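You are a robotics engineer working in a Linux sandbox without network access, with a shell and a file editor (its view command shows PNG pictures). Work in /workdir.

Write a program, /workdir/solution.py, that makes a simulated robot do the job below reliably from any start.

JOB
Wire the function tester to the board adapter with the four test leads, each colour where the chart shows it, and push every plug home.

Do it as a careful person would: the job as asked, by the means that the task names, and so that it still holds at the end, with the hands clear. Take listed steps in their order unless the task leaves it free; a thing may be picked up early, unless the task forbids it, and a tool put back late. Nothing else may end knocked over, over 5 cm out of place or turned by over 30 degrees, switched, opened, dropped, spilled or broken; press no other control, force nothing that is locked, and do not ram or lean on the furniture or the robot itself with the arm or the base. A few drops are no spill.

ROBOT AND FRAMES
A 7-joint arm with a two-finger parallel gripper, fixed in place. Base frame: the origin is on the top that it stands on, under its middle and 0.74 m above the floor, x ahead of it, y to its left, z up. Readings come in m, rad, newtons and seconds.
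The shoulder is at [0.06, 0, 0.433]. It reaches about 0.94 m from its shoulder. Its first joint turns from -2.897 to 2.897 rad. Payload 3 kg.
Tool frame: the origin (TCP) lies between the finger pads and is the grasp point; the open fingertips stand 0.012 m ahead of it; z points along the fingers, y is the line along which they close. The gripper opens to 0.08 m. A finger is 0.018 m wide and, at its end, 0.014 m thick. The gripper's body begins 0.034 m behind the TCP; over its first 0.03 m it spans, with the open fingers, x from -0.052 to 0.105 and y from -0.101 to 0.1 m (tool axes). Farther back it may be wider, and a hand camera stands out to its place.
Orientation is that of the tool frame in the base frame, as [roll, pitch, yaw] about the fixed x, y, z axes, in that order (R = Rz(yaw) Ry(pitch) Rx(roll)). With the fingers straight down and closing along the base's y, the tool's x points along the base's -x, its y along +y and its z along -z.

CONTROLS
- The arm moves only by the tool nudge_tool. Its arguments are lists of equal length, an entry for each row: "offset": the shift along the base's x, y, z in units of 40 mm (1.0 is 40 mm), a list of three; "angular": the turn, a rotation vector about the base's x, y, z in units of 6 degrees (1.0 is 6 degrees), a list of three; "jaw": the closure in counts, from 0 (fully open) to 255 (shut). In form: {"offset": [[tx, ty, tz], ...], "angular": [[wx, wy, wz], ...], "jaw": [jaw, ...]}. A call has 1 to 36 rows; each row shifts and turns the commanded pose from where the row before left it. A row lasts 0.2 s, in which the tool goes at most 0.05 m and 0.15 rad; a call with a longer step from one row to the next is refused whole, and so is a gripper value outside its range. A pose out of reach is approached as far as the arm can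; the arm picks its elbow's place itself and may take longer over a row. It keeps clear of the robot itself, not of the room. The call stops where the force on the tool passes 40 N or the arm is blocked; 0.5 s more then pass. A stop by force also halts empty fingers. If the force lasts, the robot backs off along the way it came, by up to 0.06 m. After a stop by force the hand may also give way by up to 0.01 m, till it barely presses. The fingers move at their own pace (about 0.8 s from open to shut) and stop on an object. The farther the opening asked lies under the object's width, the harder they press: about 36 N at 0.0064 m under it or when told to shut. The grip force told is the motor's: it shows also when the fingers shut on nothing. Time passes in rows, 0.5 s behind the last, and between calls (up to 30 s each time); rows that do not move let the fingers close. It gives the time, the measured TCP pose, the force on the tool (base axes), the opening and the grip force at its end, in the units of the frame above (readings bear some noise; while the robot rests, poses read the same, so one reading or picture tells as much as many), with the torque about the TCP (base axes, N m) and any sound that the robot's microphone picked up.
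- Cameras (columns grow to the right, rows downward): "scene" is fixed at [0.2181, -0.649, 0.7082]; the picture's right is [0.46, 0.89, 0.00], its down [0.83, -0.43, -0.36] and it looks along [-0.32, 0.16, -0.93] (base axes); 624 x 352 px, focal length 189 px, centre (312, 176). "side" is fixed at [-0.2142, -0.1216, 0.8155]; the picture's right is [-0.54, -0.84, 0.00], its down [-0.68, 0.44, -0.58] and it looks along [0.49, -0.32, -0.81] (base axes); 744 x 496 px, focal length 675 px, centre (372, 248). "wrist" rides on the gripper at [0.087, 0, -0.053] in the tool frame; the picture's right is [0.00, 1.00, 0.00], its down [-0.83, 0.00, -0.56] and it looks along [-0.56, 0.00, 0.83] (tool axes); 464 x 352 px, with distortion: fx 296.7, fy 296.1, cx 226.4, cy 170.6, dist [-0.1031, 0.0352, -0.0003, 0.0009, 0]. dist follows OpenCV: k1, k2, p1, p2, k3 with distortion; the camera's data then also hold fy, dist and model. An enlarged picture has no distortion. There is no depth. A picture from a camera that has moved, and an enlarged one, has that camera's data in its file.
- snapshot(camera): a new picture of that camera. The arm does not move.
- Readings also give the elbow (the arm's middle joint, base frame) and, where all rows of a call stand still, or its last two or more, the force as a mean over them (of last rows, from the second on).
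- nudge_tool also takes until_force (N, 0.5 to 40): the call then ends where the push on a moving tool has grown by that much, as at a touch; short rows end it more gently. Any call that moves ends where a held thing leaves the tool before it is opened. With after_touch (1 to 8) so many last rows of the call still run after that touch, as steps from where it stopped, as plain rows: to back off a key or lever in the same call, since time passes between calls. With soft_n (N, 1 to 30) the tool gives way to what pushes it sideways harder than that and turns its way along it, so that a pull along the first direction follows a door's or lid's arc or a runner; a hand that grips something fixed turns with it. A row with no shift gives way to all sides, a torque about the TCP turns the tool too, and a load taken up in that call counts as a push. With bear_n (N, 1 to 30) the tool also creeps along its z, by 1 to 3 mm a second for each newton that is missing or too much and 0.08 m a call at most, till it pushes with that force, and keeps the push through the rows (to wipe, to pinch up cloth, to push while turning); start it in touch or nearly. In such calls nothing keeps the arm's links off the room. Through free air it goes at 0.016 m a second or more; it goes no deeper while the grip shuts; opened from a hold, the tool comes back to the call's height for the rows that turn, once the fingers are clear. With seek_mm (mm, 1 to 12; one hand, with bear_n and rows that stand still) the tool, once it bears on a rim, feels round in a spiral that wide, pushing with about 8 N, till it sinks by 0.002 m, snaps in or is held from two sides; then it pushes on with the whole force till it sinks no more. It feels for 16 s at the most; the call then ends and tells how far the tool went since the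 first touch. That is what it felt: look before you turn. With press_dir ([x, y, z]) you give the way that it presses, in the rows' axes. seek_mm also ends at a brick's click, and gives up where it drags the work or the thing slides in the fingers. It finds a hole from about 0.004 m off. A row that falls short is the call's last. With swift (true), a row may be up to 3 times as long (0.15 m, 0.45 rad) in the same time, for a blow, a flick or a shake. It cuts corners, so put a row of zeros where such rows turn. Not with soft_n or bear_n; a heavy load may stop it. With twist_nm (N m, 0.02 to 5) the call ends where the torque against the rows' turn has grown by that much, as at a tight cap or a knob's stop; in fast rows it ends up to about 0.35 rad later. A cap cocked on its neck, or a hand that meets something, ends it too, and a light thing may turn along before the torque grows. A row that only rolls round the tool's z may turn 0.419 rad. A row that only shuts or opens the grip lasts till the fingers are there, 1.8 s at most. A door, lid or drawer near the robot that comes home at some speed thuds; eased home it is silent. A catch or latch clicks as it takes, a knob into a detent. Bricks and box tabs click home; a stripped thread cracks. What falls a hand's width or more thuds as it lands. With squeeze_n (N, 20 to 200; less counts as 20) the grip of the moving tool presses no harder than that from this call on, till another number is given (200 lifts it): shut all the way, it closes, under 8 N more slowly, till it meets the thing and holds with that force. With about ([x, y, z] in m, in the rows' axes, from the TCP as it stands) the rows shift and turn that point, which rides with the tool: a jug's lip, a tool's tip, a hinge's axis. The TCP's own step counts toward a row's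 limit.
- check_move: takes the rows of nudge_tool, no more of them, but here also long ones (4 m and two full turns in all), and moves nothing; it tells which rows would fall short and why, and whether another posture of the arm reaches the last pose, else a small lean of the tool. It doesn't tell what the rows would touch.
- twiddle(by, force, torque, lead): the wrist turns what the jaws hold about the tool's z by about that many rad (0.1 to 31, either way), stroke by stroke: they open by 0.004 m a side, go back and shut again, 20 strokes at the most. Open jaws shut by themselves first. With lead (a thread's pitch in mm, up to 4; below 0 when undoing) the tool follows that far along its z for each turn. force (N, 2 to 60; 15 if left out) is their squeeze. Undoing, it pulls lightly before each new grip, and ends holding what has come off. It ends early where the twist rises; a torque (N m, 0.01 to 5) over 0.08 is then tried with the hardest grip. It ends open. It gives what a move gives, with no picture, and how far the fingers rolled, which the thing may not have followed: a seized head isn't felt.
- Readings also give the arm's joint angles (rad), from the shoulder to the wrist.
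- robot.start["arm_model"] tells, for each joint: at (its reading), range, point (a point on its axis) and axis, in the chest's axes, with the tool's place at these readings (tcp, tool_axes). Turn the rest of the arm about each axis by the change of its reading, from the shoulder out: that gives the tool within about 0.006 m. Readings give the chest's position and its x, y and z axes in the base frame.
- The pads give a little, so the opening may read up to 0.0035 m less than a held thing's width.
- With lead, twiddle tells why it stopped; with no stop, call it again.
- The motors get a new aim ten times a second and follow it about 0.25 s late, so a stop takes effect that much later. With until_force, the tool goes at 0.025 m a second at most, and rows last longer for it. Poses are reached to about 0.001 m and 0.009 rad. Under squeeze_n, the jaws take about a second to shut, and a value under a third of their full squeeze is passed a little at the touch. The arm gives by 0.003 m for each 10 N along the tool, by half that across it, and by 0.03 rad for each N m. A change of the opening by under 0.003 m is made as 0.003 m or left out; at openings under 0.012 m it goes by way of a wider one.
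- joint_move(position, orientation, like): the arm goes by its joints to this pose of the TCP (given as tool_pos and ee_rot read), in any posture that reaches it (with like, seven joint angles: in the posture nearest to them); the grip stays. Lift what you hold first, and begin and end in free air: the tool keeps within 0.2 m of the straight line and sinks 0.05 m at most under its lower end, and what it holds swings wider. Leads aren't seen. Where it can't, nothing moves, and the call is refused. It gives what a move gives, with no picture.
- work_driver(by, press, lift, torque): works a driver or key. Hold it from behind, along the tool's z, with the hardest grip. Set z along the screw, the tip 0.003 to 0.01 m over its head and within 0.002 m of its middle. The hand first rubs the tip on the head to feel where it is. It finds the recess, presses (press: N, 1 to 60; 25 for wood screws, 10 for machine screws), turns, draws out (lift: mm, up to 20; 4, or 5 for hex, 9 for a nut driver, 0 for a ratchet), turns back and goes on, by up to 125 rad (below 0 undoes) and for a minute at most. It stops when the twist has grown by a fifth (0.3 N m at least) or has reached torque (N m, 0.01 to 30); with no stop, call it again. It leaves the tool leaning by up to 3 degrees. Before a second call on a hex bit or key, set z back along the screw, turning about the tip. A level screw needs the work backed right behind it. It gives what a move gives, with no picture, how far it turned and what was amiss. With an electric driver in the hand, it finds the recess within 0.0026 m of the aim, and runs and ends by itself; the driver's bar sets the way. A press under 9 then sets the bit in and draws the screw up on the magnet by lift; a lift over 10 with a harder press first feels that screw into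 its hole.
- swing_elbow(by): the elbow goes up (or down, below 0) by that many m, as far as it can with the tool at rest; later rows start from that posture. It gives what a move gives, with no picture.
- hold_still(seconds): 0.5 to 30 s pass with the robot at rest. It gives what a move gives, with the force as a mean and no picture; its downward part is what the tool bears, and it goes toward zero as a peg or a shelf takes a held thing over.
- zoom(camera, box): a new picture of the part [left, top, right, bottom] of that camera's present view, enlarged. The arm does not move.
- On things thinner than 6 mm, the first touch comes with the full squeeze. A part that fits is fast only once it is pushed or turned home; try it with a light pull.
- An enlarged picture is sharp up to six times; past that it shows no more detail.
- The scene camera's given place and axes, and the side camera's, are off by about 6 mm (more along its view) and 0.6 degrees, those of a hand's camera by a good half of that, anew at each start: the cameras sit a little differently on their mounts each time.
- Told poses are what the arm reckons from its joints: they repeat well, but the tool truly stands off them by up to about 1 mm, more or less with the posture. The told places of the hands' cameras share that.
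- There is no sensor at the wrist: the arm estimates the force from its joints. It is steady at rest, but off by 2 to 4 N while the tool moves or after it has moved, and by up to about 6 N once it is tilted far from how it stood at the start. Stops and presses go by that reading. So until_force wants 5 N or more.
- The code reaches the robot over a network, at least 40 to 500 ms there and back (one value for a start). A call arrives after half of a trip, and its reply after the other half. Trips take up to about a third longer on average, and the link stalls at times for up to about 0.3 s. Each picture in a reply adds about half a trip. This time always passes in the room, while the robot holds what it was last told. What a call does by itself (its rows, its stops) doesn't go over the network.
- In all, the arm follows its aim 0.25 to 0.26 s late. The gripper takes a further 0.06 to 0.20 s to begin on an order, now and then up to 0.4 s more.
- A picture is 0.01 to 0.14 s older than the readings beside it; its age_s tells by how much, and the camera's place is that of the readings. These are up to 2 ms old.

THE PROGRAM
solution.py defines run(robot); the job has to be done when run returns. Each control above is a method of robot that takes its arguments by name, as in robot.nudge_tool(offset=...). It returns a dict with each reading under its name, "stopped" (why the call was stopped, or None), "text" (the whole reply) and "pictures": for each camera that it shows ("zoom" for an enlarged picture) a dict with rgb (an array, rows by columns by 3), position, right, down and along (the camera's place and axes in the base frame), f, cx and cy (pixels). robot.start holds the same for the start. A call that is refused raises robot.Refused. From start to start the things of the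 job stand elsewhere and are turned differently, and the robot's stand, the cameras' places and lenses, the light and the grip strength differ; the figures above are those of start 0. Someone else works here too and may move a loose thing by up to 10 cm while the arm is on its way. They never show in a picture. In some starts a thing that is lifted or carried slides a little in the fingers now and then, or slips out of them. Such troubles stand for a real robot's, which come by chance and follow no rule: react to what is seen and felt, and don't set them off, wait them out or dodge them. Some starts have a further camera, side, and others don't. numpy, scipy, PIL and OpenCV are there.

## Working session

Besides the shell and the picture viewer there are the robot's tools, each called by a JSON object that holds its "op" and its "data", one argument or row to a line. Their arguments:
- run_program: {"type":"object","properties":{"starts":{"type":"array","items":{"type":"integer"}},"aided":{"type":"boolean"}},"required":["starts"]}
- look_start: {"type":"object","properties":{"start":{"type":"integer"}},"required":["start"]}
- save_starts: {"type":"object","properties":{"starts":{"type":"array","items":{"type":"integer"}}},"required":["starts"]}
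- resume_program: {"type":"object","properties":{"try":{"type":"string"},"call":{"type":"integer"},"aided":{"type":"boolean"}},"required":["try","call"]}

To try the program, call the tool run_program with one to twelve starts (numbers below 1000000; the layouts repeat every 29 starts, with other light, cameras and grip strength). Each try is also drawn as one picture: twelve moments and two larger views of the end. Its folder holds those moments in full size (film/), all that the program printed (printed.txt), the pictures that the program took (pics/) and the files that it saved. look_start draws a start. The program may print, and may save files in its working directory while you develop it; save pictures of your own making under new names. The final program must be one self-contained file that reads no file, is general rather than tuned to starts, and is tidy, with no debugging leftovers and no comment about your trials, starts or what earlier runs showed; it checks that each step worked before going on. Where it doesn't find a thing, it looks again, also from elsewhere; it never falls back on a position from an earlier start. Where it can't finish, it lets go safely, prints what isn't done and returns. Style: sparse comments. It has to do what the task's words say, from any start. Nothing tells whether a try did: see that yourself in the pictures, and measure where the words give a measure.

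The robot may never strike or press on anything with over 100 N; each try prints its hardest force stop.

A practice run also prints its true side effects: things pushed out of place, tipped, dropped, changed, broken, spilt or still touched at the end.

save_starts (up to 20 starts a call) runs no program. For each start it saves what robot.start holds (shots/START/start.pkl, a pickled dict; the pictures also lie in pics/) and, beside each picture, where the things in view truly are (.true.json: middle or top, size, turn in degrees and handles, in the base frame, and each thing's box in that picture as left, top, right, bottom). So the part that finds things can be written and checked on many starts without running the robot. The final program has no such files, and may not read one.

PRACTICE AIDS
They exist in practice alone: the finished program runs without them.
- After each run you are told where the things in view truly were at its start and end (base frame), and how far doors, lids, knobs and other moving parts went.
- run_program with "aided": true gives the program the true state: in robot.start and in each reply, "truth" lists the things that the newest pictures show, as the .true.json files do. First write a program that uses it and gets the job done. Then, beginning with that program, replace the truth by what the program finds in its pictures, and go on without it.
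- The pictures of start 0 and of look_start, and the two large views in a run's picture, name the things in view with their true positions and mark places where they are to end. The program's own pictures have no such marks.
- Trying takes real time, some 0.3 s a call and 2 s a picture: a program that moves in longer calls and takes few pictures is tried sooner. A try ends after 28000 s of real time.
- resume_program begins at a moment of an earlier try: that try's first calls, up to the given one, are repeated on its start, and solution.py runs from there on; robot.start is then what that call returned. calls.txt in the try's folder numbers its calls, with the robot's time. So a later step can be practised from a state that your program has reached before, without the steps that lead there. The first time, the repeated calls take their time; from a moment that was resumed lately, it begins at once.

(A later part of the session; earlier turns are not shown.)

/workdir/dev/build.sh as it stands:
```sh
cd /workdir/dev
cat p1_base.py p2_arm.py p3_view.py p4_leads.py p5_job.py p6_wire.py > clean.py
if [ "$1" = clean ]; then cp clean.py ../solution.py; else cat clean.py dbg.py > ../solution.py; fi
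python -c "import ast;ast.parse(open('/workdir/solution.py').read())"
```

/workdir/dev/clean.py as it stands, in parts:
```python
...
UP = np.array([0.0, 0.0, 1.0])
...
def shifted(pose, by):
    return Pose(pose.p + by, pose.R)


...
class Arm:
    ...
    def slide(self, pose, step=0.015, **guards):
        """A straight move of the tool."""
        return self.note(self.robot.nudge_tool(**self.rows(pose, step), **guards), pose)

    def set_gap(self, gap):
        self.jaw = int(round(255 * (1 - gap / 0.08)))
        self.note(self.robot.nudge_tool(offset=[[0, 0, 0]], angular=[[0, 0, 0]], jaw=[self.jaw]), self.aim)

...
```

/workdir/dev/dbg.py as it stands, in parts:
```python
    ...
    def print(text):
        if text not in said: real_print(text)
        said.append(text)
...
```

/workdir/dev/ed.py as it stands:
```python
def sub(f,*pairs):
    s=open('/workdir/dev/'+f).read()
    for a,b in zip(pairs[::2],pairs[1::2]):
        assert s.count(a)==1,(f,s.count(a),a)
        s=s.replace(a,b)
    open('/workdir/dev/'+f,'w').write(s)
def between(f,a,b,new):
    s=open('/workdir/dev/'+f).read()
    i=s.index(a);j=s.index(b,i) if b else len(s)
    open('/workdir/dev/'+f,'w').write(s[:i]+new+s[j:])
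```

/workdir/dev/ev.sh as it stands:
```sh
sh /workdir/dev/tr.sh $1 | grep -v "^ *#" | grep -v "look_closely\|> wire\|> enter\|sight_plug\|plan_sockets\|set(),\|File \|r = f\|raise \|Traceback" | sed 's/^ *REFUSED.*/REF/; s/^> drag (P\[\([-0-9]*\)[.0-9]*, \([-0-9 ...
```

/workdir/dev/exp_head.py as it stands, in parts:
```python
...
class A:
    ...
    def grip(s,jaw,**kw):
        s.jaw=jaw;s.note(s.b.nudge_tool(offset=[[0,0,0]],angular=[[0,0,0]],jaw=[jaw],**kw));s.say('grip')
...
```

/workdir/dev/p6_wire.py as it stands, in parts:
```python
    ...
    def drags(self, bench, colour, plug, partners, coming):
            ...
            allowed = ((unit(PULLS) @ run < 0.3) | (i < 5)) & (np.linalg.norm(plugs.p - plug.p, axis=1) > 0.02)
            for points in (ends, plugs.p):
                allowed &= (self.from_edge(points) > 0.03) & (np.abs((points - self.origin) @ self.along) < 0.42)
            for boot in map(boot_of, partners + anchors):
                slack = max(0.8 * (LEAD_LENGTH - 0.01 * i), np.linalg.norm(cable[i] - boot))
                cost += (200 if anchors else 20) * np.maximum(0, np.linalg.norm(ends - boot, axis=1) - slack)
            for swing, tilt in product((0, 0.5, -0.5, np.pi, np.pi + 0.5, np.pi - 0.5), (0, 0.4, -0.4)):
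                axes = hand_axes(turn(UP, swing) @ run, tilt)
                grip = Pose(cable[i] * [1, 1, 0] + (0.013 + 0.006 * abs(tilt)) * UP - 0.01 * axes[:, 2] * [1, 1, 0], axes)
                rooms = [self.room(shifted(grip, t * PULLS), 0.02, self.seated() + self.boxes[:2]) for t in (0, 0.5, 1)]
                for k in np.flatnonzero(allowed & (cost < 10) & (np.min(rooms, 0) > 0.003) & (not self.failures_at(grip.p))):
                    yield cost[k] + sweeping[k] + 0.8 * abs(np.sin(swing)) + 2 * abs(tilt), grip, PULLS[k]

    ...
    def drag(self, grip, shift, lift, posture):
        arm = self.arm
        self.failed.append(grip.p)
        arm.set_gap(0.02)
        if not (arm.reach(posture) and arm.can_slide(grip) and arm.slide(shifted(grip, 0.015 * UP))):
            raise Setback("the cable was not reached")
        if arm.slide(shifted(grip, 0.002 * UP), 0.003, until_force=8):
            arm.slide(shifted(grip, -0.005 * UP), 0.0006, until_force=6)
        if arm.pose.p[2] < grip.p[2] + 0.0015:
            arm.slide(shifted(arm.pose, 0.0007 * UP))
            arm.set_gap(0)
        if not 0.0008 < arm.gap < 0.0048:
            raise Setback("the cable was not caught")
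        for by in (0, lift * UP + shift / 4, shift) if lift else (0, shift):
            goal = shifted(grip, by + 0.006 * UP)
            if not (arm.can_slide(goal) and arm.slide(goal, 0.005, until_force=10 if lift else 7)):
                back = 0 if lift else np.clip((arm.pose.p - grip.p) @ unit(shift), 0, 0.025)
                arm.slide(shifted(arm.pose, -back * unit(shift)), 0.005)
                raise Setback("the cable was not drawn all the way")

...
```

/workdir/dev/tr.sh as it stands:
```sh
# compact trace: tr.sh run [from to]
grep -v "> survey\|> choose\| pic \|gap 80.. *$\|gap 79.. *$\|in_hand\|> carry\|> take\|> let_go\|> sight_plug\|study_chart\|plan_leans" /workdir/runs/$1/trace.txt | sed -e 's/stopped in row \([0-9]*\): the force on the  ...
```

{"op": "run_program", "data": {
  "starts": [90,68,69,70,71,72,73,74,75,76,77,78]
}}

```text
start 90: the program ran to its end; ended at 909 s after 542 calls; force stops 0; side effects: none; picture: runs/023_start90/film.png
truly, at the start (base frame, m): red test lead middle [0.281, -0.622, 0.004]; red test plug middle [0.283, -0.465, 0.007], turned -19.0 degrees; red test plug middle [0.379, -0.517, 0.007], turned -23.0 degrees; black test lead middle [0.087, -0.419, 0.004]; black test plug middle [0.144, -0.28, 0.007], turned -44.0 degrees; black test plug middle [0.224, -0.356, 0.007], turned -44.0 degrees; yellow test lead middle [0.386, -0.679, 0.004]; yellow test plug middle [0.445, -0.541, 0.007], turned -44.0 degrees; yellow test plug middle [0.524, -0.618, 0.007], turned -45.0 degrees; blue test lead middle [0.169, -0.448, 0.003]; blue test plug middle [0.207, -0.303, 0.007], turned -36.0 degrees; blue test plug middle [0.296, -0.367, 0.007], turned -36.0 degrees; wiring chart middle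 [0.556, -0.173, 0.133], turned -45.0 degrees
truly, at the end (base frame, m): red test lead middle [0.261, -0.377, 0.024]; red test plug middle [0.441, -0.4, 0.036], turned -45.0 degrees; red test plug middle [0.222, -0.181, 0.036], turned -45.0 degrees; black test lead middle [0.304, -0.411, 0.018]; black test plug middle [0.251, -0.209, 0.036], turned -45.0 degrees; black test plug middle [0.498, -0.456, 0.036], turned -45.0 degrees; yellow test lead middle [0.254, -0.397, 0.02]; yellow test plug middle [0.307, -0.266, 0.036], turned -45.0 degrees; yellow test plug middle [0.413, -0.372, 0.036], turned -35.0 degrees; blue test lead middle [0.328, -0.436, 0.019]; blue test plug middle [0.335, -0.294, 0.036], turned -45.0 degrees; blue test plug middle [0.526, -0.485, 0.036], turned -46.0 degrees; wiring chart middle [0.556, -0.173, 0.133], turned -45.0 degrees
Done: all plugs are home.
END open set() time 908.0 calls 542 setbacks 1 drags 2

start 68: the program ran to its end; ended at 1008 s after 592 calls; force stops 0; side effects: none; picture: runs/023_start68/film.png
truly, at the start (base frame, m): red test lead middle [0.151, -0.521, 0.003]; red test plug middle [0.237, -0.397, 0.007], turned -57.0 degrees; red test plug middle [0.297, -0.49, 0.007], turned -60.0 degrees; black test lead middle [0.087, -0.307, 0.003]; black test plug middle [0.107, -0.157, 0.007], turned -29.0 degrees; black test plug middle [0.203, -0.21, 0.007], turned -29.0 degrees; yellow test lead middle [0.325, -0.657, 0.003]; yellow test plug middle [0.428, -0.548, 0.007], turned -64.0 degrees; yellow test plug middle [0.475, -0.647, 0.007], turned -64.0 degrees; blue test lead middle [0.21, -0.497, 0.004]; blue test plug middle [0.22, -0.347, 0.007], turned -25.0 degrees; blue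 test plug middle [0.319, -0.394, 0.007], turned -25.0 degrees
truly, at the end (base frame, m): red test lead middle [0.265, -0.381, 0.018]; red test plug middle [0.222, -0.181, 0.036], turned -45.0 degrees; red test plug middle [0.442, -0.4, 0.036], turned -45.0 degrees; black test lead middle [0.296, -0.402, 0.017]; black test plug middle [0.251, -0.209, 0.036], turned -45.0 degrees; black test plug middle [0.498, -0.456, 0.036], turned -45.0 degrees; yellow test lead middle [0.26, -0.41, 0.015]; yellow test plug middle [0.307, -0.265, 0.036], turned -45.0 degrees; yellow test plug middle [0.413, -0.372, 0.036], turned -45.0 degrees; blue test lead middle [0.344, -0.477, 0.013]; blue test plug middle [0.335, -0.294, 0.036], turned -45.0 degrees; blue test plug middle [0.526, -0.485, 0.036], turned -45.0 degrees; wiring chart middle [0.576, -0.194, 0.133], turned -46.0 degrees
Done: all plugs are home.
END open set() time 1007.4 calls 592 setbacks 1 drags 5

start 69: the program ran to its end; ended at 972 s after 610 calls; force stops 0; side effects: none; picture: runs/023_start69/film.png
truly, at the start (base frame, m): red test lead middle [0.276, -0.532, 0.003]; red test plug middle [0.348, -0.404, 0.007], turned -65.0 degrees; red test plug middle [0.393, -0.504, 0.007], turned -65.0 degrees; black test lead middle [0.07, -0.448, 0.003]; black test plug middle [0.148, -0.319, 0.007], turned -52.0 degrees; black test plug middle [0.215, -0.407, 0.007], turned -53.0 degrees; yellow test lead middle [0.319, -0.701, 0.003]; yellow test plug middle [0.304, -0.552, 0.007], turned -15.0 degrees; yellow test plug middle [0.41, -0.582, 0.007], turned -16.0 degrees; blue test lead middle [0.18, -0.421, 0.003]; blue test plug middle [0.225, -0.278, 0.007], turned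 -39.0 degrees; blue test plug middle [0.311, -0.347, 0.007], turned -39.0 degrees; wiring chart middle [0.517, -0.142, 0.133], turned -46.0 degrees
truly, at the end (base frame, m): red test lead middle [0.259, -0.352, 0.025]; red test plug middle [0.442, -0.4, 0.036], turned -45.0 degrees; red test plug middle [0.222, -0.181, 0.036], turned -45.0 degrees; black test lead middle [0.298, -0.406, 0.019]; black test plug middle [0.251, -0.209, 0.036], turned -45.0 degrees; black test plug middle [0.498, -0.456, 0.036], turned -45.0 degrees; yellow test lead middle [0.343, -0.401, 0.025]; yellow test plug middle [0.413, -0.372, 0.036], turned -45.0 degrees; yellow test plug middle [0.307, -0.265, 0.036], turned -45.0 degrees; blue test lead middle [0.363, -0.444, 0.019]; blue test plug middle [0.526, -0.485, 0.036], turned -45.0 degrees; blue test plug middle [0.335, -0.294, 0.036], turned -45.0 degrees; wiring chart middle [0.517, -0.142, 0.133], turned -46.0 degrees
Trying again: the pin did not find the socket.
Done: all plugs are home.
END open set() time 971.3 calls 610 setbacks 2 drags 4

start 70: the program ran to its end; ended at 1007 s after 698 calls; force stops 0; side effects: none; picture: runs/023_start70/film.png
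truly, at the start (base frame, m): red test lead middle [0.23, -0.598, 0.003]; red test plug middle [0.251, -0.45, 0.007], turned -30.0 degrees; red test plug middle [0.347, -0.504, 0.007], turned -30.0 degrees; black test lead middle [0.081, -0.355, 0.004]; black test plug middle [0.089, -0.205, 0.007], turned -30.0 degrees; black test plug middle [0.192, -0.251, 0.007], turned -24.0 degrees; yellow test lead middle [0.368, -0.671, 0.003]; yellow test plug middle [0.446, -0.542, 0.007], turned -52.0 degrees; yellow test plug middle [0.513, -0.629, 0.007], turned -52.0 degrees; blue test lead middle [0.04, -0.354, 0.004]; blue test plug middle [0.13, -0.236, 0.007], turned -57.0 degrees; blue test plug middle [0.188, -0.325, 0.007], turned -58.0 degrees
truly, at the end (base frame, m): red test lead middle [0.253, -0.371, 0.014]; red test plug middle [0.222, -0.181, 0.036], turned -45.0 degrees; red test plug middle [0.442, -0.4, 0.036], turned -45.0 degrees; black test lead middle [0.3, -0.397, 0.022]; black test plug middle [0.251, -0.209, 0.036], turned 135.0 degrees; black test plug middle [0.498, -0.456, 0.036], turned -46.0 degrees; yellow test lead middle [0.27, -0.418, 0.017]; yellow test plug middle [0.307, -0.265, 0.036], turned -45.0 degrees; yellow test plug middle [0.413, -0.372, 0.036], turned -45.0 degrees; blue test lead middle [0.366, -0.438, 0.019]; blue test plug middle [0.526, -0.485, 0.036], turned -45.0 degrees; blue test plug middle [0.335, -0.294, 0.036], turned 135.0 degrees; wiring chart middle [0.547, -0.16, 0.133], turned -45.0 degrees
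Trying again: no way was found for the plug.
Done: all plugs are home.
END open set() time 1007.2 calls 698 setbacks 2 drags 202

start 71: the program ran to its end; ended at 765 s after 491 calls; force stops 0; side effects: none; picture: runs/023_start71/film.png
truly, at the start (base frame, m): red test lead middle [0.259, -0.523, 0.003]; red test plug middle [0.33, -0.39, 0.007], turned -50.0 degrees; red test plug middle [0.402, -0.474, 0.007], turned -50.0 degrees; black test lead middle [0.046, -0.413, 0.003]; black test plug middle [0.136, -0.292, 0.007], turned -58.0 degrees; black test plug middle [0.193, -0.386, 0.007], turned -58.0 degrees; yellow test lead middle [0.371, -0.656, 0.003]; yellow test plug middle [0.469, -0.542, 0.007], turned -62.0 degrees; yellow test plug middle [0.521, -0.64, 0.007], turned -62.0 degrees; blue test lead middle [0.065, -0.334, 0.004]; blue test plug middle [0.148, -0.21, 0.007], turned -55.0 degrees; blue test plug middle [0.211, -0.3, 0.007], turned -55.0 degrees; wiring chart middle [0.553, -0.176, 0.133], turned -45.0 degrees
truly, at the end (base frame, m): red test lead middle [0.266, -0.379, 0.015]; red test plug middle [0.222, -0.181, 0.036], turned -45.0 degrees; red test plug middle [0.441, -0.4, 0.036], turned -45.0 degrees; black test lead middle [0.296, -0.403, 0.019]; black test plug middle [0.251, -0.209, 0.036], turned -45.0 degrees; black test plug middle [0.498, -0.456, 0.036], turned -45.0 degrees; yellow test lead middle [0.263, -0.413, 0.014]; yellow test plug middle [0.307, -0.265, 0.036], turned -45.0 degrees; yellow test plug middle [0.413, -0.372, 0.036], turned -45.0 degrees; blue test lead middle [0.337, -0.47, 0.014]; blue test plug middle [0.335, -0.294, 0.036], turned -45.0 degrees; blue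 test plug middle [0.526, -0.485, 0.036], turned -45.0 degrees; wiring chart middle [0.553, -0.176, 0.133], turned -45.0 degrees
Done: all plugs are home.
END open set() time 764.3 calls 491 setbacks 1 drags 2

start 72: the program ran to its end; ended at 841 s after 554 calls; force stops 0; side effects: none; picture: runs/023_start72/film.png
truly, at the start (base frame, m): red test lead middle [0.306, -0.263, 0.003]; red test plug middle [0.18, -0.345, 0.007], turned 102.0 degrees; red test plug middle [0.158, -0.238, 0.007], turned 101.0 degrees; black test lead middle [0.264, -0.613, 0.003]; black test plug middle [0.167, -0.728, 0.007], turned 118.0 degrees; black test plug middle [0.115, -0.631, 0.007], turned 118.0 degrees; yellow test lead middle [0.244, -0.208, 0.004]; yellow test plug middle [0.1, -0.167, 0.007], turned 53.0 degrees; yellow test plug middle [0.167, -0.079, 0.007], turned 52.0 degrees; blue test lead middle [0.311, -0.466, 0.003]; blue test plug middle [0.193, -0.559, 0.007], turned 107.0 degrees; blue test plug middle [0.161, -0.454, 0.007], turned 107.0 degrees
truly, at the end (base frame, m): red test lead middle [0.183, -0.455, 0.014]; red test plug middle [0.07, -0.615, 0.036], turned 90.0 degrees; red test plug middle [0.07, -0.305, 0.036], turned 90.0 degrees; black test lead middle [0.177, -0.4, 0.026]; black test plug middle [0.07, -0.575, 0.036], turned 90.0 degrees; black test plug middle [0.07, -0.225, 0.036], turned 90.0 degrees; yellow test lead middle [0.18, -0.392, 0.028]; yellow test plug middle [0.07, -0.495, 0.036], turned 90.0 degrees; yellow test plug middle [0.07, -0.345, 0.036], turned -119.0 degrees; blue test lead middle [0.191, -0.303, 0.016]; blue test plug middle [0.07, -0.455, 0.036], turned 90.0 degrees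; blue test plug middle [0.071, -0.185, 0.036], turned 90.0 degrees; wiring chart middle [-0.169, -0.395, 0.133], turned 89.0 degrees
Done: all plugs are home.
END open set() time 840.5 calls 554 setbacks 1 drags 4

start 73: the program ran to its end; ended at 794 s after 491 calls; force stops 1, the hardest at 40 N; side effects: none; picture: runs/023_start73/film.png
truly, at the start (base frame, m): red test lead middle [0.32, -0.58, 0.003]; red test plug middle [0.32, -0.444, 0.007], turned -10.0 degrees; red test plug middle [0.429, -0.463, 0.007], turned -10.0 degrees; black test lead middle [0.117, -0.404, 0.004]; black test plug middle [0.149, -0.257, 0.007], turned -33.0 degrees; black test plug middle [0.241, -0.318, 0.007], turned -33.0 degrees; yellow test lead middle [0.367, -0.697, 0.003]; yellow test plug middle [0.414, -0.554, 0.007], turned -39.0 degrees; yellow test plug middle [0.499, -0.624, 0.007], turned -39.0 degrees; blue test lead middle [0.178, -0.429, 0.003]; blue test plug middle [0.206, -0.281, 0.007], turned -32.0 degrees; blue test plug middle [0.299, -0.34, 0.007], turned -32.0 degrees
truly, at the end (base frame, m): red test lead middle [0.244, -0.364, 0.016]; red test plug middle [0.222, -0.181, 0.036], turned -45.0 degrees; red test plug middle [0.442, -0.4, 0.036], turned -45.0 degrees; black test lead middle [0.299, -0.406, 0.016]; black test plug middle [0.251, -0.209, 0.036], turned -45.0 degrees; black test plug middle [0.498, -0.456, 0.036], turned -45.0 degrees; yellow test lead middle [0.26, -0.412, 0.018]; yellow test plug middle [0.307, -0.266, 0.036], turned -45.0 degrees; yellow test plug middle [0.413, -0.372, 0.036], turned -45.0 degrees; blue test lead middle [0.338, -0.468, 0.025]; blue test plug middle [0.526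, -0.485, 0.036], turned -45.0 degrees; blue test plug middle [0.336, -0.294, 0.036], turned -45.0 degrees; wiring chart middle [0.532, -0.152, 0.133], turned -44.0 degrees
Done: all plugs are home.
END open set() time 793.3 calls 491 setbacks 1 drags 2

start 74: the program ran to its end; ended at 1266 s after 820 calls; force stops 1, the hardest at 40 N; side effects: none; picture: runs/023_start74/film.png
truly, at the start (base frame, m): red test lead middle [0.287, -0.397, 0.004]; red test plug middle [0.162, -0.481, 0.007], turned 104.0 degrees; red test plug middle [0.138, -0.373, 0.007], turned 101.0 degrees; black test lead middle [0.281, -0.698, 0.003]; black test plug middle [0.143, -0.759, 0.007], turned 93.0 degrees; black test plug middle [0.138, -0.649, 0.007], turned 93.0 degrees; yellow test lead middle [0.258, -0.331, 0.003]; yellow test plug middle [0.108, -0.317, 0.007], turned 65.0 degrees; yellow test plug middle [0.158, -0.219, 0.007], turned 66.0 degrees; blue test lead middle [0.333, -0.47, 0.004]; blue test plug middle [0.18, -0.529, 0.007], turned 93.0 degrees; blue test plug middle [0.207, -0.413, 0.007], turned 94.0 degrees; wiring chart middle [-0.172, -0.4, 0.133], turned 90.0 degrees
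truly, at the end (base frame, m): red test lead middle [0.134, -0.454, 0.035]; red test plug middle [0.07, -0.305, 0.036], turned -91.0 degrees; red test plug middle [0.07, -0.615, 0.036], turned -32.0 degrees; black test lead middle [0.151, -0.396, 0.027]; black test plug middle [0.07, -0.225, 0.036], turned 90.0 degrees; black test plug middle [0.07, -0.575, 0.036], turned 89.0 degrees; yellow test lead middle [0.186, -0.4, 0.016]; yellow test plug middle [0.07, -0.345, 0.036], turned 90.0 degrees; yellow test plug middle [0.07, -0.495, 0.036], turned 90.0 degrees; blue test lead middle [0.193, -0.316, 0.014]; blue test plug middle [0.07, -0.455, 0.036], turned 90.0 degrees; blue test plug middle [0.071, -0.185, 0.036], turned 89.0 degrees; wiring chart middle [-0.172, -0.4, 0.133], turned 90.0 degrees
Trying again: the hand was stopped on its way.
Trying again: the fingers did not get round the plug.
Trying again: the plug was not reached.
Done: all plugs are home.
END open set() time 1266.0 calls 820 setbacks 5 drags 202

start 75: the program ran to its end; ended at 988 s after 584 calls; force stops 0; side effects: none; picture: runs/023_start75/film.png
truly, at the start (base frame, m): red test lead middle [0.284, -0.237, 0.003]; red test plug middle [0.178, -0.339, 0.007], turned 108.0 degrees; red test plug middle [0.131, -0.239, 0.007], turned 112.0 degrees; black test lead middle [0.195, -0.7, 0.003]; black test plug middle [0.086, -0.803, 0.007], turned 112.0 degrees; black test plug middle [0.045, -0.701, 0.007], turned 112.0 degrees; yellow test lead middle [0.356, -0.184, 0.004]; yellow test plug middle [0.215, -0.185, 0.009], turned 65.0 degrees; yellow test plug middle [0.24, -0.077, 0.007], turned 64.0 degrees; blue test lead middle [0.272, -0.544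, 0.003]; blue test plug middle [0.128, -0.587, 0.007], turned 85.0 degrees; blue test plug middle [0.137, -0.477, 0.007], turned 85.0 degrees; wiring chart middle [-0.162, -0.379, 0.133], turned 90.0 degrees
truly, at the end (base frame, m): red test lead middle [0.186, -0.461, 0.015]; red test plug middle [0.07, -0.615, 0.036], turned 90.0 degrees; red test plug middle [0.07, -0.305, 0.036], turned 90.0 degrees; black test lead middle [0.171, -0.402, 0.023]; black test plug middle [0.07, -0.225, 0.036], turned 90.0 degrees; black test plug middle [0.07, -0.575, 0.036], turned 90.0 degrees; yellow test lead middle [0.206, -0.412, 0.013]; yellow test plug middle [0.07, -0.495, 0.036], turned 90.0 degrees; yellow test plug middle [0.07, -0.345, 0.036], turned 90.0 degrees; blue test lead middle [0.195, -0.32, 0.016]; blue test plug middle [0.07, -0.455, 0.036], turned 90.0 degrees; blue test plug middle [0.071, -0.185, 0.036], turned 89.0 degrees; wiring chart middle [-0.162, -0.379, 0.133], turned 90.0 degrees
Done: all plugs are home.
END open set() time 987.9 calls 584 setbacks 1 drags 5

start 76: the program ran to its end; ended at 671 s after 473 calls; force stops 0; side effects: none; picture: runs/023_start76/film.png
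truly, at the start (base frame, m): red test lead middle [0.169, -0.475, 0.005]; red test plug middle [0.247, -0.347, 0.007], turned -50.0 degrees; red test plug middle [0.304, -0.423, 0.007], turned -48.0 degrees; black test lead middle [0.016, -0.333, 0.003]; black test plug middle [0.077, -0.196, 0.007], turned -45.0 degrees; black test plug middle [0.154, -0.274, 0.007], turned -45.0 degrees; yellow test lead middle [0.21, -0.623, 0.001]; yellow test plug middle [0.332, -0.536, 0.007], turned -76.0 degrees; yellow test plug middle [0.359, -0.642, 0.007], turned -76.0 degrees; blue test lead middle [0.225, -0.441, 0.003]; blue test plug middle [0.316, -0.322, 0.007], turned -61.0 degrees; blue test plug middle [0.374, -0.418, 0.007], turned -53.0 degrees; wiring chart middle [0.56, -0.188, 0.133], turned -46.0 degrees
truly, at the end (base frame, m): red test lead middle [0.266, -0.381, 0.016]; red test plug middle [0.222, -0.181, 0.036], turned -45.0 degrees; red test plug middle [0.441, -0.4, 0.036], turned -45.0 degrees; black test lead middle [0.295, -0.402, 0.018]; black test plug middle [0.251, -0.209, 0.036], turned -45.0 degrees; black test plug middle [0.498, -0.456, 0.036], turned -45.0 degrees; yellow test lead middle [0.278, -0.393, 0.018]; yellow test plug middle [0.413, -0.372, 0.036], turned -45.0 degrees; yellow test plug middle [0.307, -0.266, 0.036], turned -45.0 degrees; blue test lead middle [0.338, -0.467, 0.012]; blue test plug middle [0.335, -0.294, 0.036], turned -45.0 degrees; blue test plug middle [0.526, -0.485, 0.036], turned -45.0 degrees; wiring chart middle [0.56, -0.188, 0.133], turned -46.0 degrees
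Done: all plugs are home.
END open set() time 671.2 calls 473 setbacks 1 drags 1

start 77: the program ran to its end; ended at 885 s after 519 calls; force stops 0; side effects: none; picture: runs/023_start77/film.png
truly, at the start (base frame, m): red test lead middle [0.23, -0.586, 0.003]; red test plug middle [0.281, -0.444, 0.007], turned -41.0 degrees; red test plug middle [0.364, -0.517, 0.007], turned -41.0 degrees; black test lead middle [0.127, -0.344, 0.003]; black test plug middle [0.097, -0.197, 0.007], turned -10.0 degrees; black test plug middle [0.205, -0.216, 0.007], turned -10.0 degrees; yellow test lead middle [0.382, -0.634, 0.003]; yellow test plug middle [0.487, -0.527, 0.007], turned -66.0 degrees; yellow test plug middle [0.532, -0.627, 0.007], turned -66.0 degrees; blue test lead middle [0.205, -0.455, 0.004]; blue test plug middle [0.247, -0.311, 0.007], turned -42.0 degrees; blue test plug middle [0.329, -0.384, 0.007], turned -41.0 degrees; wiring chart middle [0.558, -0.191, 0.133], turned -44.0 degrees
truly, at the end (base frame, m): red test lead middle [0.256, -0.377, 0.015]; red test plug middle [0.222, -0.181, 0.036], turned -45.0 degrees; red test plug middle [0.442, -0.4, 0.036], turned -45.0 degrees; black test lead middle [0.299, -0.409, 0.021]; black test plug middle [0.251, -0.209, 0.036], turned -45.0 degrees; black test plug middle [0.498, -0.456, 0.036], turned -45.0 degrees; yellow test lead middle [0.289, -0.408, 0.019]; yellow test plug middle [0.413, -0.372, 0.036], turned -45.0 degrees; yellow test plug middle [0.307, -0.266, 0.036], turned -45.0 degrees; blue test lead middle [0.343, -0.472, 0.015]; blue test plug middle [0.336, -0.294, 0.036], turned -45.0 degrees; blue test plug middle [0.526, -0.485, 0.036],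 turned -45.0 degrees; wiring chart middle [0.558, -0.191, 0.133], turned -44.0 degrees
Done: all plugs are home.
END open set() time 884.5 calls 519 setbacks 1 drags 3

start 78: the program ran to its end; ended at 898 s after 573 calls; force stops 0; side effects: none; picture: runs/023_start78/film.png
truly, at the start (base frame, m): red test lead middle [0.196, -0.582, 0.002]; red test plug middle [0.186, -0.431, 0.007], turned -17.0 degrees; red test plug middle [0.29, -0.466, 0.007], turned -18.0 degrees; black test lead middle [0.056, -0.339, 0.003]; black test plug middle [0.059, -0.189, 0.007], turned -23.0 degrees; black test plug middle [0.161, -0.231, 0.007], turned -23.0 degrees; yellow test lead middle [0.393, -0.645, 0.003]; yellow test plug middle [0.366, -0.497, 0.007], turned -11.0 degrees; yellow test plug middle [0.474, -0.519, 0.007], turned -11.0 degrees; blue test lead middle [0.214, -0.443, 0.003]; blue test plug middle [0.23, -0.293, 0.007], turned -28.0 degrees; blue test plug middle [0.328, -0.345, 0.007], turned -28.0 degrees
truly, at the end (base frame, m): red test lead middle [0.25, -0.373, 0.015]; red test plug middle [0.222, -0.181, 0.036], turned -45.0 degrees; red test plug middle [0.442, -0.4, 0.036], turned -45.0 degrees; black test lead middle [0.3, -0.409, 0.02]; black test plug middle [0.251, -0.209, 0.036], turned -45.0 degrees; black test plug middle [0.498, -0.456, 0.036], turned -45.0 degrees; yellow test lead middle [0.283, -0.427, 0.014]; yellow test plug middle [0.307, -0.266, 0.036], turned -45.0 degrees; yellow test plug middle [0.413, -0.372, 0.036], turned -45.0 degrees; blue test lead middle [0.335, -0.462, 0.014]; blue test plug middle [0.336, -0.294, 0.036], turned -45.0 degrees; blue test plug middle [0.526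, -0.485, 0.036], turned -45.0 degrees; wiring chart middle [0.536, -0.152, 0.133], turned -45.0 degrees
Done: all plugs are home.
END open set() time 897.9 calls 573 setbacks 1 drags 102
```

```bash
cd /workdir/dev; for r in ../runs/023_start{69,70,73,74,78}; do b=$(basename $r); echo "$b: $(sh ev.sh $b 200 | sed 's/depths.*//' | head -34| paste -sd'|')"; done; for s in 73 74; do echo; sh tr.sh 023_start$s 1 4000 170 | grep -B7 -A4 "passed\|blocked\|40 N\|stopped in" | grep -v look_closely| cut -c1-170; done; sh tr.sh 023_start70 1 4000 170 | grep -B7 -A5 "no way"; sh tr.sh 023_start74 1 4000 170 | grep -B4 -A2 "not reached"
```

```text
023_start69: | 1 drag 280,-636 by 0.071,-0.071 0 CLEARING yellow | 2 con4 331,-323 0 | 3 drag 341,-684 by 0.185,0.077 0 | 4 drag 441,-493 by -0.077,-0.185 0 CLEARING red | 5 con6 374,-448 0 | 6 con3 504,-523 0 | 7 con9 244,-254 0 | 8 con1 168,-296 0 | 9 drag 247,-512 by -0.185,0.077 0 | 10 con8 187,-449 0 | 11 con0 279,-557 0 | 12 con5 161,-460 0 ! the pin did not find the socket | 13 con5 221,-417 0 h22.6 0.018,0,0,2.5 
023_start70: | 1 con4 215,-310 0 h22.6 0.024,0,0,0 | 2 drag 172,-301 by 0.046,-0.019 0 CLEARING black | 3 con0 265,-426 0 | 4 con6 375,-502 0 | 5 con3 470,-526 0 | 6 con9 155,-219 0 h20.3 0.024,0,-0.03,0 ! no way was found for the plug | 7 con9 154,-208 0 | 8 con1 178,-344 0 h22.6 0.024,0,0,3 | 9 con5 536,-629 0 | 10 drag 233,-382 by 0.011,-0.028 0 | 11 UNPLUG3 364,-686 | 12 UNPLUG4 179,-516 | 13 con8 346,-369 0 h20.3 0.024,0,0.04,0 | 14 con4 234,-615 0 | 15 con3 368,-627 0 h20.3 0.024,0,0.04,0 REF+ 
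023_start73: | 1 drag 179,-323 by -0.071,-0.071 0 CLEARING blue | 2 con6 435,-434 0 | 3 con1 168,-231 0 | 4 con0 331,-417 0 | 5 con8 262,-293 0 | 6 con4 318,-316 0 | 7 con3 434,-532 0 | 8 drag 154,-407 by -0.092,-0.038 0 | 9 con5 505,-619 0 | 10 con9 119,-341 0 
023_start74: REF REF+ | 1 drag 199,-237 by 0.1,0.0 0 CLEARING yellow | 2 con9 175,-414 0 SHORT would fall short: row 2 (row 2: the arm would meet the robot's body; short by 0.006 ! the hand was stopped on its way | 3 con9 177,-412 0 SHORT would fall short: row 2 (row 2: the arm would meet the robot's body; short by 0.006 ! the hand was stopped on its way | 4 con1 105,-647 0 | 5 con9 175,-418 0 | 6 con8 111,-760 0 | 7 con5 82,-304 0 | 8 con6 165,-453 0 h22.6 0.024,0,0,3 | 9 con0 134,-493 0 h22.6 0.018,0,0.04,2.5 ! the fingers did not get round the plug | 10 UNPLUG6 326,-425 | 11 con0 239,-450 0 h22.6 0.024,0,0,0 | 12 drag 278,-362 by 0.077,0.185 0 | 13 con4 264,-348 0.2 h22.6 0.024,0,0.04,0 | 14 con3 250,-32 0 REF+ ! the plug was not reached | 15 con3 250,-32 0 | 16 UNPLUG1 331,-497 | 17 con6 270,-610 0 | 18 con1 337,-378 0 h20.3 0.024,0,0.04,0 
023_start78: | 1 drag 128,-312 by -0.069,-0.029 0 CLEARING black | 2 con0 198,-402 0 h22.6 0.024,0,0,0 | 3 con6 311,-450 0 h22.6 0.024,0,0,0 | 4 con3 372,-468 0 | 5 con5 498,-508 0 | 6 con9 342,-319 0 | 7 con8 118,-238 0 | 8 con1 119,-272 0 | 9 UNPLUG1 111,-405 | 10 drag 246,-276 by -0.019,-0.046 0 | 11 con4 245,-241 0 | 12 con1 150,-370 0.2 

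> drag (P[179.6, -323.6, 13.0],[-0.071, -0.071, 0.0],0,[-1.271, 0.423, -0.078, 2.77, -0.567, -0.059, -1.786])
 CLEARING blue
 #50 t75 [ 357.5 -411.2 160. ] F [ 0.8 1.3 -0.5] gap 20.3 
 #53 t79 [ 179. -323.7 27.7] F [-0.4 0. -0.5] gap 20.3 
 #54 t81 {'uf': 8} [ 179.8 -324. 15. ] F [ 0.5 -0.3 -1.6] gap 20.3 
 #55 t83 {'uf': 6} [ 179.7 -324. 12.5] F [ 0.2 -0.1 0. ] gap 20.3 stopped in row 7: the force on the tool passed its limit at 40 N (the 
 #56 t84 [ 179.6 -323.9 13.4] F [ 0.3 1.2 -0.8] gap 20.3 
 #57 t85 [ 179.6 -323.9 13.3] F [ 0.3 1.2 -0.8] gap 2.7 
 #59 t86 {'uf': 7} [ 180. -323.7 18.5] F [-0.4 0.8 -0.4] gap 2.7 
 #61 t91 {'uf': 7} [ 109.9 -393.1 18.5] F [-0.5 1.1 -0.7] gap 2.7 
--
 #279 t453 {'uf': 12} [ 409.8 -560.1 81.8] F [-1.4 -0.5 -1.3] gap 12.5 
 < sight_plug (P[261.1, -312.9, 59.2],0.938)
 > enter 
 #290 t468 {'uf': 10} [ 281.3 -292.2 45.6] F [-0.3 -0.5 -0.8] gap 12.5 
 #291 t469 {'uf': 8} [ 288.8 -284.9 45.4] F [ 0.1 -0.1 -0.4] gap 12.5 
 #292 t472 {'uf': 7} [ 293.4 -279.3 44.6] F [-1.1 -0.1 -2.2] gap 12.5 STOP9 
 #293 t473 [ 291.6 -282. 45.5] F [-0.6 0.1 0.4] gap 12.5 
 #294 t477 {'seek_mm': 5} [ 301.8 -270.5 45.5] F [-0.1 0.2 -1.1] gap 12.5 stopped in row 5: it sank and bears again, or is held from two sides; ['the tool went since the 
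 #295 t478 [ 301.8 -270.5 45.5] F [ 0.2 0.6 -1. ] gap 20.3 
 #296 t480 [ 288.4 -283. 107.6] F [-0.9 0.7 -1. ] gap 20.3 
 MAP 8 
--
 #385 t629 {'uf': 12} [ 102. -375.5 81.7] F [-0.4 -1.1 -0.4] gap 12.5 
 < sight_plug (P[479.5, -532.3, 58.1],0.8629)
 > enter 
 #397 t645 {'uf': 10} [ 499.9 -511.2 44.6] F [-0.8 1.1 -0.1] gap 12.5 
 #398 t646 {'uf': 8} [ 507.6 -504.5 44.6] F [-0.2 0.4 -0.6] gap 12.5 
 #399 t649 {'uf': 7} [ 511.9 -499.7 43.7] F [-0.5 0.4 -0.6] gap 12.5 STOP9 
 #400 t650 [ 509.3 -502.3 45. ] F [-0.7 0.4 -0.3] gap 12.5 
 #401 t654 {'seek_mm': 5} [ 520.7 -490.9 45.3] F [-2.7 0.1 -0.7] gap 12.5 stopped in row 5: it sank and bears again, or is held from two sides; ['the tool went since the 
 #402 t655 [ 520.8 -490.9 45.3] F [-0.6 0.6 -0.9] gap 20.3 
 #403 t657 [ 505.6 -504.8 106.3] F [-0.6 -0.2 -1.1] gap 20.3 
> review 
 depths {1: 14.6, 0: 13.5, 4: 13.7, 3: 13.9} set()

 #227 t336 {'uf': 12} [ 210.7 -406.4 81.9] F [-0.1 -0.4 -2. ] gap 12.3 
 < sight_plug (P[141.3, -284.4, 51.8],0.948)
 > enter 
 #237 t350 {'uf': 10} [ 106.2 -188.2 45.4] F [-0.2 0.5 1.3] gap 12.3 
 #238 t351 {'uf': 8} [ 96.3 -188.7 45.2] F [-0.2 0.8 0. ] gap 12.3 
 #239 t353 {'uf': 7} [ 90.6 -188.9 44.4] F [ 0.8 1.2 -3.4] gap 12.3 STOP8 
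 #240 t354 [ 93.5 -188.2 45.2] F [-1.1 1.4 -0.4] gap 12.3 
 #241 t359 {'seek_mm': 5} [ 78.3 -189. 44.8] F [ 2.4 0.2 -0.5] gap 12.3 stopped in row 5: it sank and bears again, or is held from two sides; ['the tool went since the fi
 #242 t360 [ 78.3 -189. 44.8] F [ 1.1 0.2 -0.5] gap 20.3 
 #243 t361 [ 95.5 -215.8 101.8] F [ 0.5 -0.4 -2.1] gap 20.3 
 MAP 6 
--
 #361 t557 {'uf': 12} [ 171.6 -418.9 84.1] F [-0.5 -0.6 -0.2] gap 12.2 
 < sight_plug (P[138.2, -304.4, 55.9],0.8793)
 > enter 
 #372 t571 {'uf': 10} [ 107.5 -304.7 47.7] F [0.9 0.9 0.8] gap 12.2 
 #373 t573 {'uf': 8} [ 98.1 -304.7 47.6] F [2. 0.1 0.9] gap 12.2 
 #374 t575 {'uf': 7} [ 92.3 -304.3 47.3] F [ 1.3 -0.7 -4.2] gap 12.2 STOP9 
 #375 t576 [ 94.3 -304.3 48.1] F [-1.4 -0.3 -0.9] gap 12.2 
 #376 t580 {'seek_mm': 5} [ 79.2 -304.7 47.8] F [3.9 1. 0.6] gap 12.2 stopped in row 5: it sank and bears again, or is held from two sides; ['the tool went since the firs
 #377 t581 [ 79.1 -304.7 47.7] F [ 1.9 0.6 -0.5] gap 20.2 
 #378 t583 [ 100.5 -303.8 106.4] F [ 1.2 -0.5 -0.6] gap 20.2 
 MAP 9 
--
 MAP 12 
> drag (P[278.9, -362.4, 13.0],[0.077, 0.185, 0.0],0,[-0.94, 0.482, -0.043, 2.568, 0.213, 0.094, 1.017])
 #495 t774 [ 137. -476.7 159.7] F [-1.3 -0.9 0.6] gap 20.3 
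 #498 t778 [ 278.3 -362.7 28.2] F [-1.7 -0.8 -0.1] gap 20.3 
 #499 t780 {'uf': 8} [ 279.2 -362.3 15.3] F [-0.1 -0.2 1.7] gap 20.3 
 #500 t782 {'uf': 6} [ 279.1 -362.2 12.3] F [0.5 0.1 1.6] gap 20.3 stopped in row 7: the force on the tool passed its limit at 40 N (the 
 #501 t783 [ 278.9 -362.4 13.5] F [ 0.5 -0.9 0.9] gap 20.3 
 #502 t784 [ 278.9 -362.3 13.4] F [ 0.5 -0.9 0.9] gap 3.0 
 #504 t785 {'uf': 7} [ 279. -362.4 18.9] F [ 0.4 -1. -0.8] gap 3.0 
 #506 t794 {'uf': 7} [ 354.3 -178.8 18.6] F [-1.7 -2.2 0.2] gap 3.0 
--
 #531 t832 {'uf': 12} [ 265.5 -351.5 84.2] F [-0.6 -0.7 -1.3] gap 12.3 
 < sight_plug (P[138.3, -453.7, 56.9],0.9636)
 > enter 
 #542 t846 {'uf': 10} [ 107.4 -454.1 47.6] F [-0.7 0.6 0.1] gap 12.3 
 #543 t847 {'uf': 8} [ 98. -454.5 47.7] F [ 1.2 -0.5 -0.7] gap 12.3 
 #544 t849 {'uf': 7} [ 90.4 -453.9 46.3] F [ 0.6 -1.1 -0.9] gap 12.3 STOP9 
 #545 t850 [ 93.1 -454.2 47.5] F [ 0. -1.5 -0.6] gap 12.2 
 #546 t854 {'seek_mm': 5} [ 78. -454.6 48.2] F [1.8 0.6 1.1] gap 12.2 stopped in row 5: it sank and bears again, or is held from two sides; ['the tool went since the firs
 #547 t855 [ 78. -454.6 48.1] F [1.2 0.4 1.1] gap 20.2 
 #548 t857 [ 96.6 -454.4 107.2] F [-1.4 0.2 0.3] gap 20.2 
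 MAP 14 
 #230 t323 [ 186.2 -250.6 156.7] F [ 1.2 -1.3 1.7] gap 24.3 
 < sight_plug (P[153.8, -218.9],0.9535)
 #235 t328 [ 122.5 -238.5 41.1] F [0.3 0.6 0.6] gap 24.3 
 #236 t330 {'uf': 8} [ 122.3 -238. 16. ] F [-1.5 1.7 0.7] gap 24.3 
 #237 t331 [ 122.3 -238. 16.1] F [-1.4 1.6 0.7] gap 12.2 
 #238 t333 {'uf': 12} [ 96.7 -253.6 24.1] F [ 2.8 0.2 -1.4] gap 12.2 
 #239 t336 {'uf': 12} [ 96.1 -253.5 81.3] F [-0.3 -0.3 -0.4] gap 12.2 
 ! no way was found for the plug [-1.639 0.635 -0.225 2.578 -1.998 -0.379 -0.386]
 #240 t338 [ 95.9 -253.6 81.2] F [-0.4 -0.3 -0.3] gap 12.2 
 #242 t342 {'uf': 8} [ 122.6 -237.6 17.4] F [-0.9 0.1 1.2] gap 12.2 
 #243 t344 [ 122.5 -237.5 17.5] F [-0.9 0.1 1.3] gap 20.1 
 #244 t346 [ 103.9 -249. 89.3] F [ 0.1 1.5 -1.2] gap 20.1 
 MAP 7 
--
 #594 t867 {'uf': 8} [ 288. -284.5 46.1] F [-1.6 -1.5 -0.4] gap 12.2 
 #595 t870 {'uf': 7} [ 293. -279.3 45.8] F [-0.7 -1.3 0.5] gap 12.2 STOP10 
 #596 t871 [ 290.8 -281.2 45.8] F [2.3 0.8 0. ] gap 12.2 
 #597 t875 {'seek_mm': 5} [ 302.1 -270.4 46. ] F [-2.3 -0.9 2.6] gap 12.2 stopped in row 5: it sank and bears again, or is held from two sides; ['the tool went since the 
 #598 t876 [ 302. -270.4 45.9] F [-1. -0.4 0.7] gap 20.1 
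 #599 t878 [ 288.3 -283.5 107.4] F [ 0.4 -1.5 -0.8] gap 20.1 
> review 
 REFUSED joint_move it found no way there; nothing moved [-2.646 0.674 1.955 2.789 -1.176 1.175 -0.531] [-2.449 0.56 1.648 2.82 -1.302 0.968 -0.456]
 REFUSED joint_move it found no way there; nothing moved [-2.506 0.618 1.742 2.808 -1.276 1.058 -0.475] [-2.449 0.56 1.648 2.82 -1.302 0.968 -0.456]
 REFUSED joint_move it found no way there; nothing moved [-2.456 0.581 1.663 2.817 -1.302 0.998 -0.452] [-2.449 0.56 1.648 2.82 -1.302 0.968 -0.456]
 depths {0: 13.9, 1: 15.0, 4: 14.2, 3: 14.6} set()
> review 
 depths {6: 14.3, 9: 14.2, 5: 14.6, 8: 15.5} set()
> press (0)
 #618 t897 [ 481.5 -415.7 204. ] F [ 0.9 0.2 -0.1] gap 20.1 
 #562 t879 [ 265. -133.6 152.1] F [-0.7 -0.7 1.1] gap 24.1 
 REFUSED joint_move it found no way there; nothing moved [-1.04 0.068 0.307 2.941 0.906 0.585 1.112] [-2.184 0.674 1.284 2.963 -1.235 0.625 -1.726]
 REFUSED joint_move it found no way there; nothing moved [-1.77 0.456 0.944 2.958 -0.49 0.599 -0.803] [-2.184 0.674 1.284 2.963 -1.235 0.625 -1.726]
 REFUSED joint_move it found no way there; nothing moved [-1.775 0.515 0.922 2.943 -0.663 0.595 -0.99 ] [-1.843 0.608 0.929 2.922 -0.898 0.62 -1.131]
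 ! the plug was not reached [-1.775 0.515 0.922 2.943 -0.663 0.595 -0.99 ]
 MAP 15 
> look_closely 
```

```bash
cd /workdir/runs; grep -h "passed its limit" 023_start73/*.txt | head -3 | cut -c1-400; python - <<'E'
import re,glob,numpy as np
R=[]
for f in glob.glob('/workdir/runs/02[0-3]_*/trace.txt'):
    L=open(f).read().split('\n')
    for i,l in enumerate(L):
        m=re.match(r'\s*> drag \(P\[([-\d.]+), ([-\d.]+), ([-\d.]+)\]',l)
        if m:
            for k in range(i,min(i+14,len(L))):
                if "'until_force': 6" in L[k]:
                    z=lambda s:float(re.search(r'\[\s*([-\d.]+)\s+([-\d.]+)\s+([-\d.]+)\s*\]',s).group(3))
                    R.append((float(m.group(3)),round(np.hypot(float(m.group(1))-60,float(m.group(2)))),z(L[k-1]),z(L[k]),z(L[k+1]),float(re.search(r'gap ([\d.]+)',L[k+2]).group(1)),'limit' in L[k]));break
R=np.array(R);np.set_printoptions(suppress=True,linewidth=200)
for g in np.unique(R[:,0]):
    r=R[R[:,0]==g];print(g,len(r),'touch pct',np.percentile(r[:,3],[0,5,25,50,75,95,100]),'gap',np.percentile(r[:,5],[0,5,50,100]),'40N',r[:,6].sum())
    print(np.polyfit(r[:,1],r[:,3],1))
E
```

```text
     #55 t83 nudge {'until_force': 6} [ 179.7 -324.    12.5] F [ 0.2 -0.1  0. ] gap 20.3 stopped in row 7: the force on the tool passed its limit at 40 N (the  
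13.0 108 touch pct [10.3   11.735 12.2   12.3   12.5   12.765 13.3  ] gap [1.8  2.1  2.75 3.8 ] 40N 2.0
[ 0.00000168 12.27975679]
15.4 8 touch pct [14.3   14.44  14.85  15.    15.1   15.165 15.2  ] gap [2.4   2.435 2.65  3.   ] 40N 0.0
[-0.00039972 15.10087031]
```

```bash
cd /workdir/dev; python - <<'E'
from ed import *
sub('p6_wire.py','''        if arm.slide(shifted(grip, 0.002 * UP), 0.003, until_force=8):
            arm.slide(shifted(grip, -0.005 * UP), 0.0006, until_force=6)
        if arm.pose.p[2] < grip.p[2] + 0.0015:
            arm.slide(shifted(arm.pose, 0.0007 * UP))
            arm.set_gap(0)
''','''        arm.slide(grip, 0.0015, until_force=8)
        if arm.pose.p[2] < grip.p[2] + 0.0015:
            arm.set_gap(0)
''','(0.013 + 0.006 * abs(tilt))','(0.0132 + 0.007 * abs(tilt))')
E
sh build.sh
```

```text
(no output)
```

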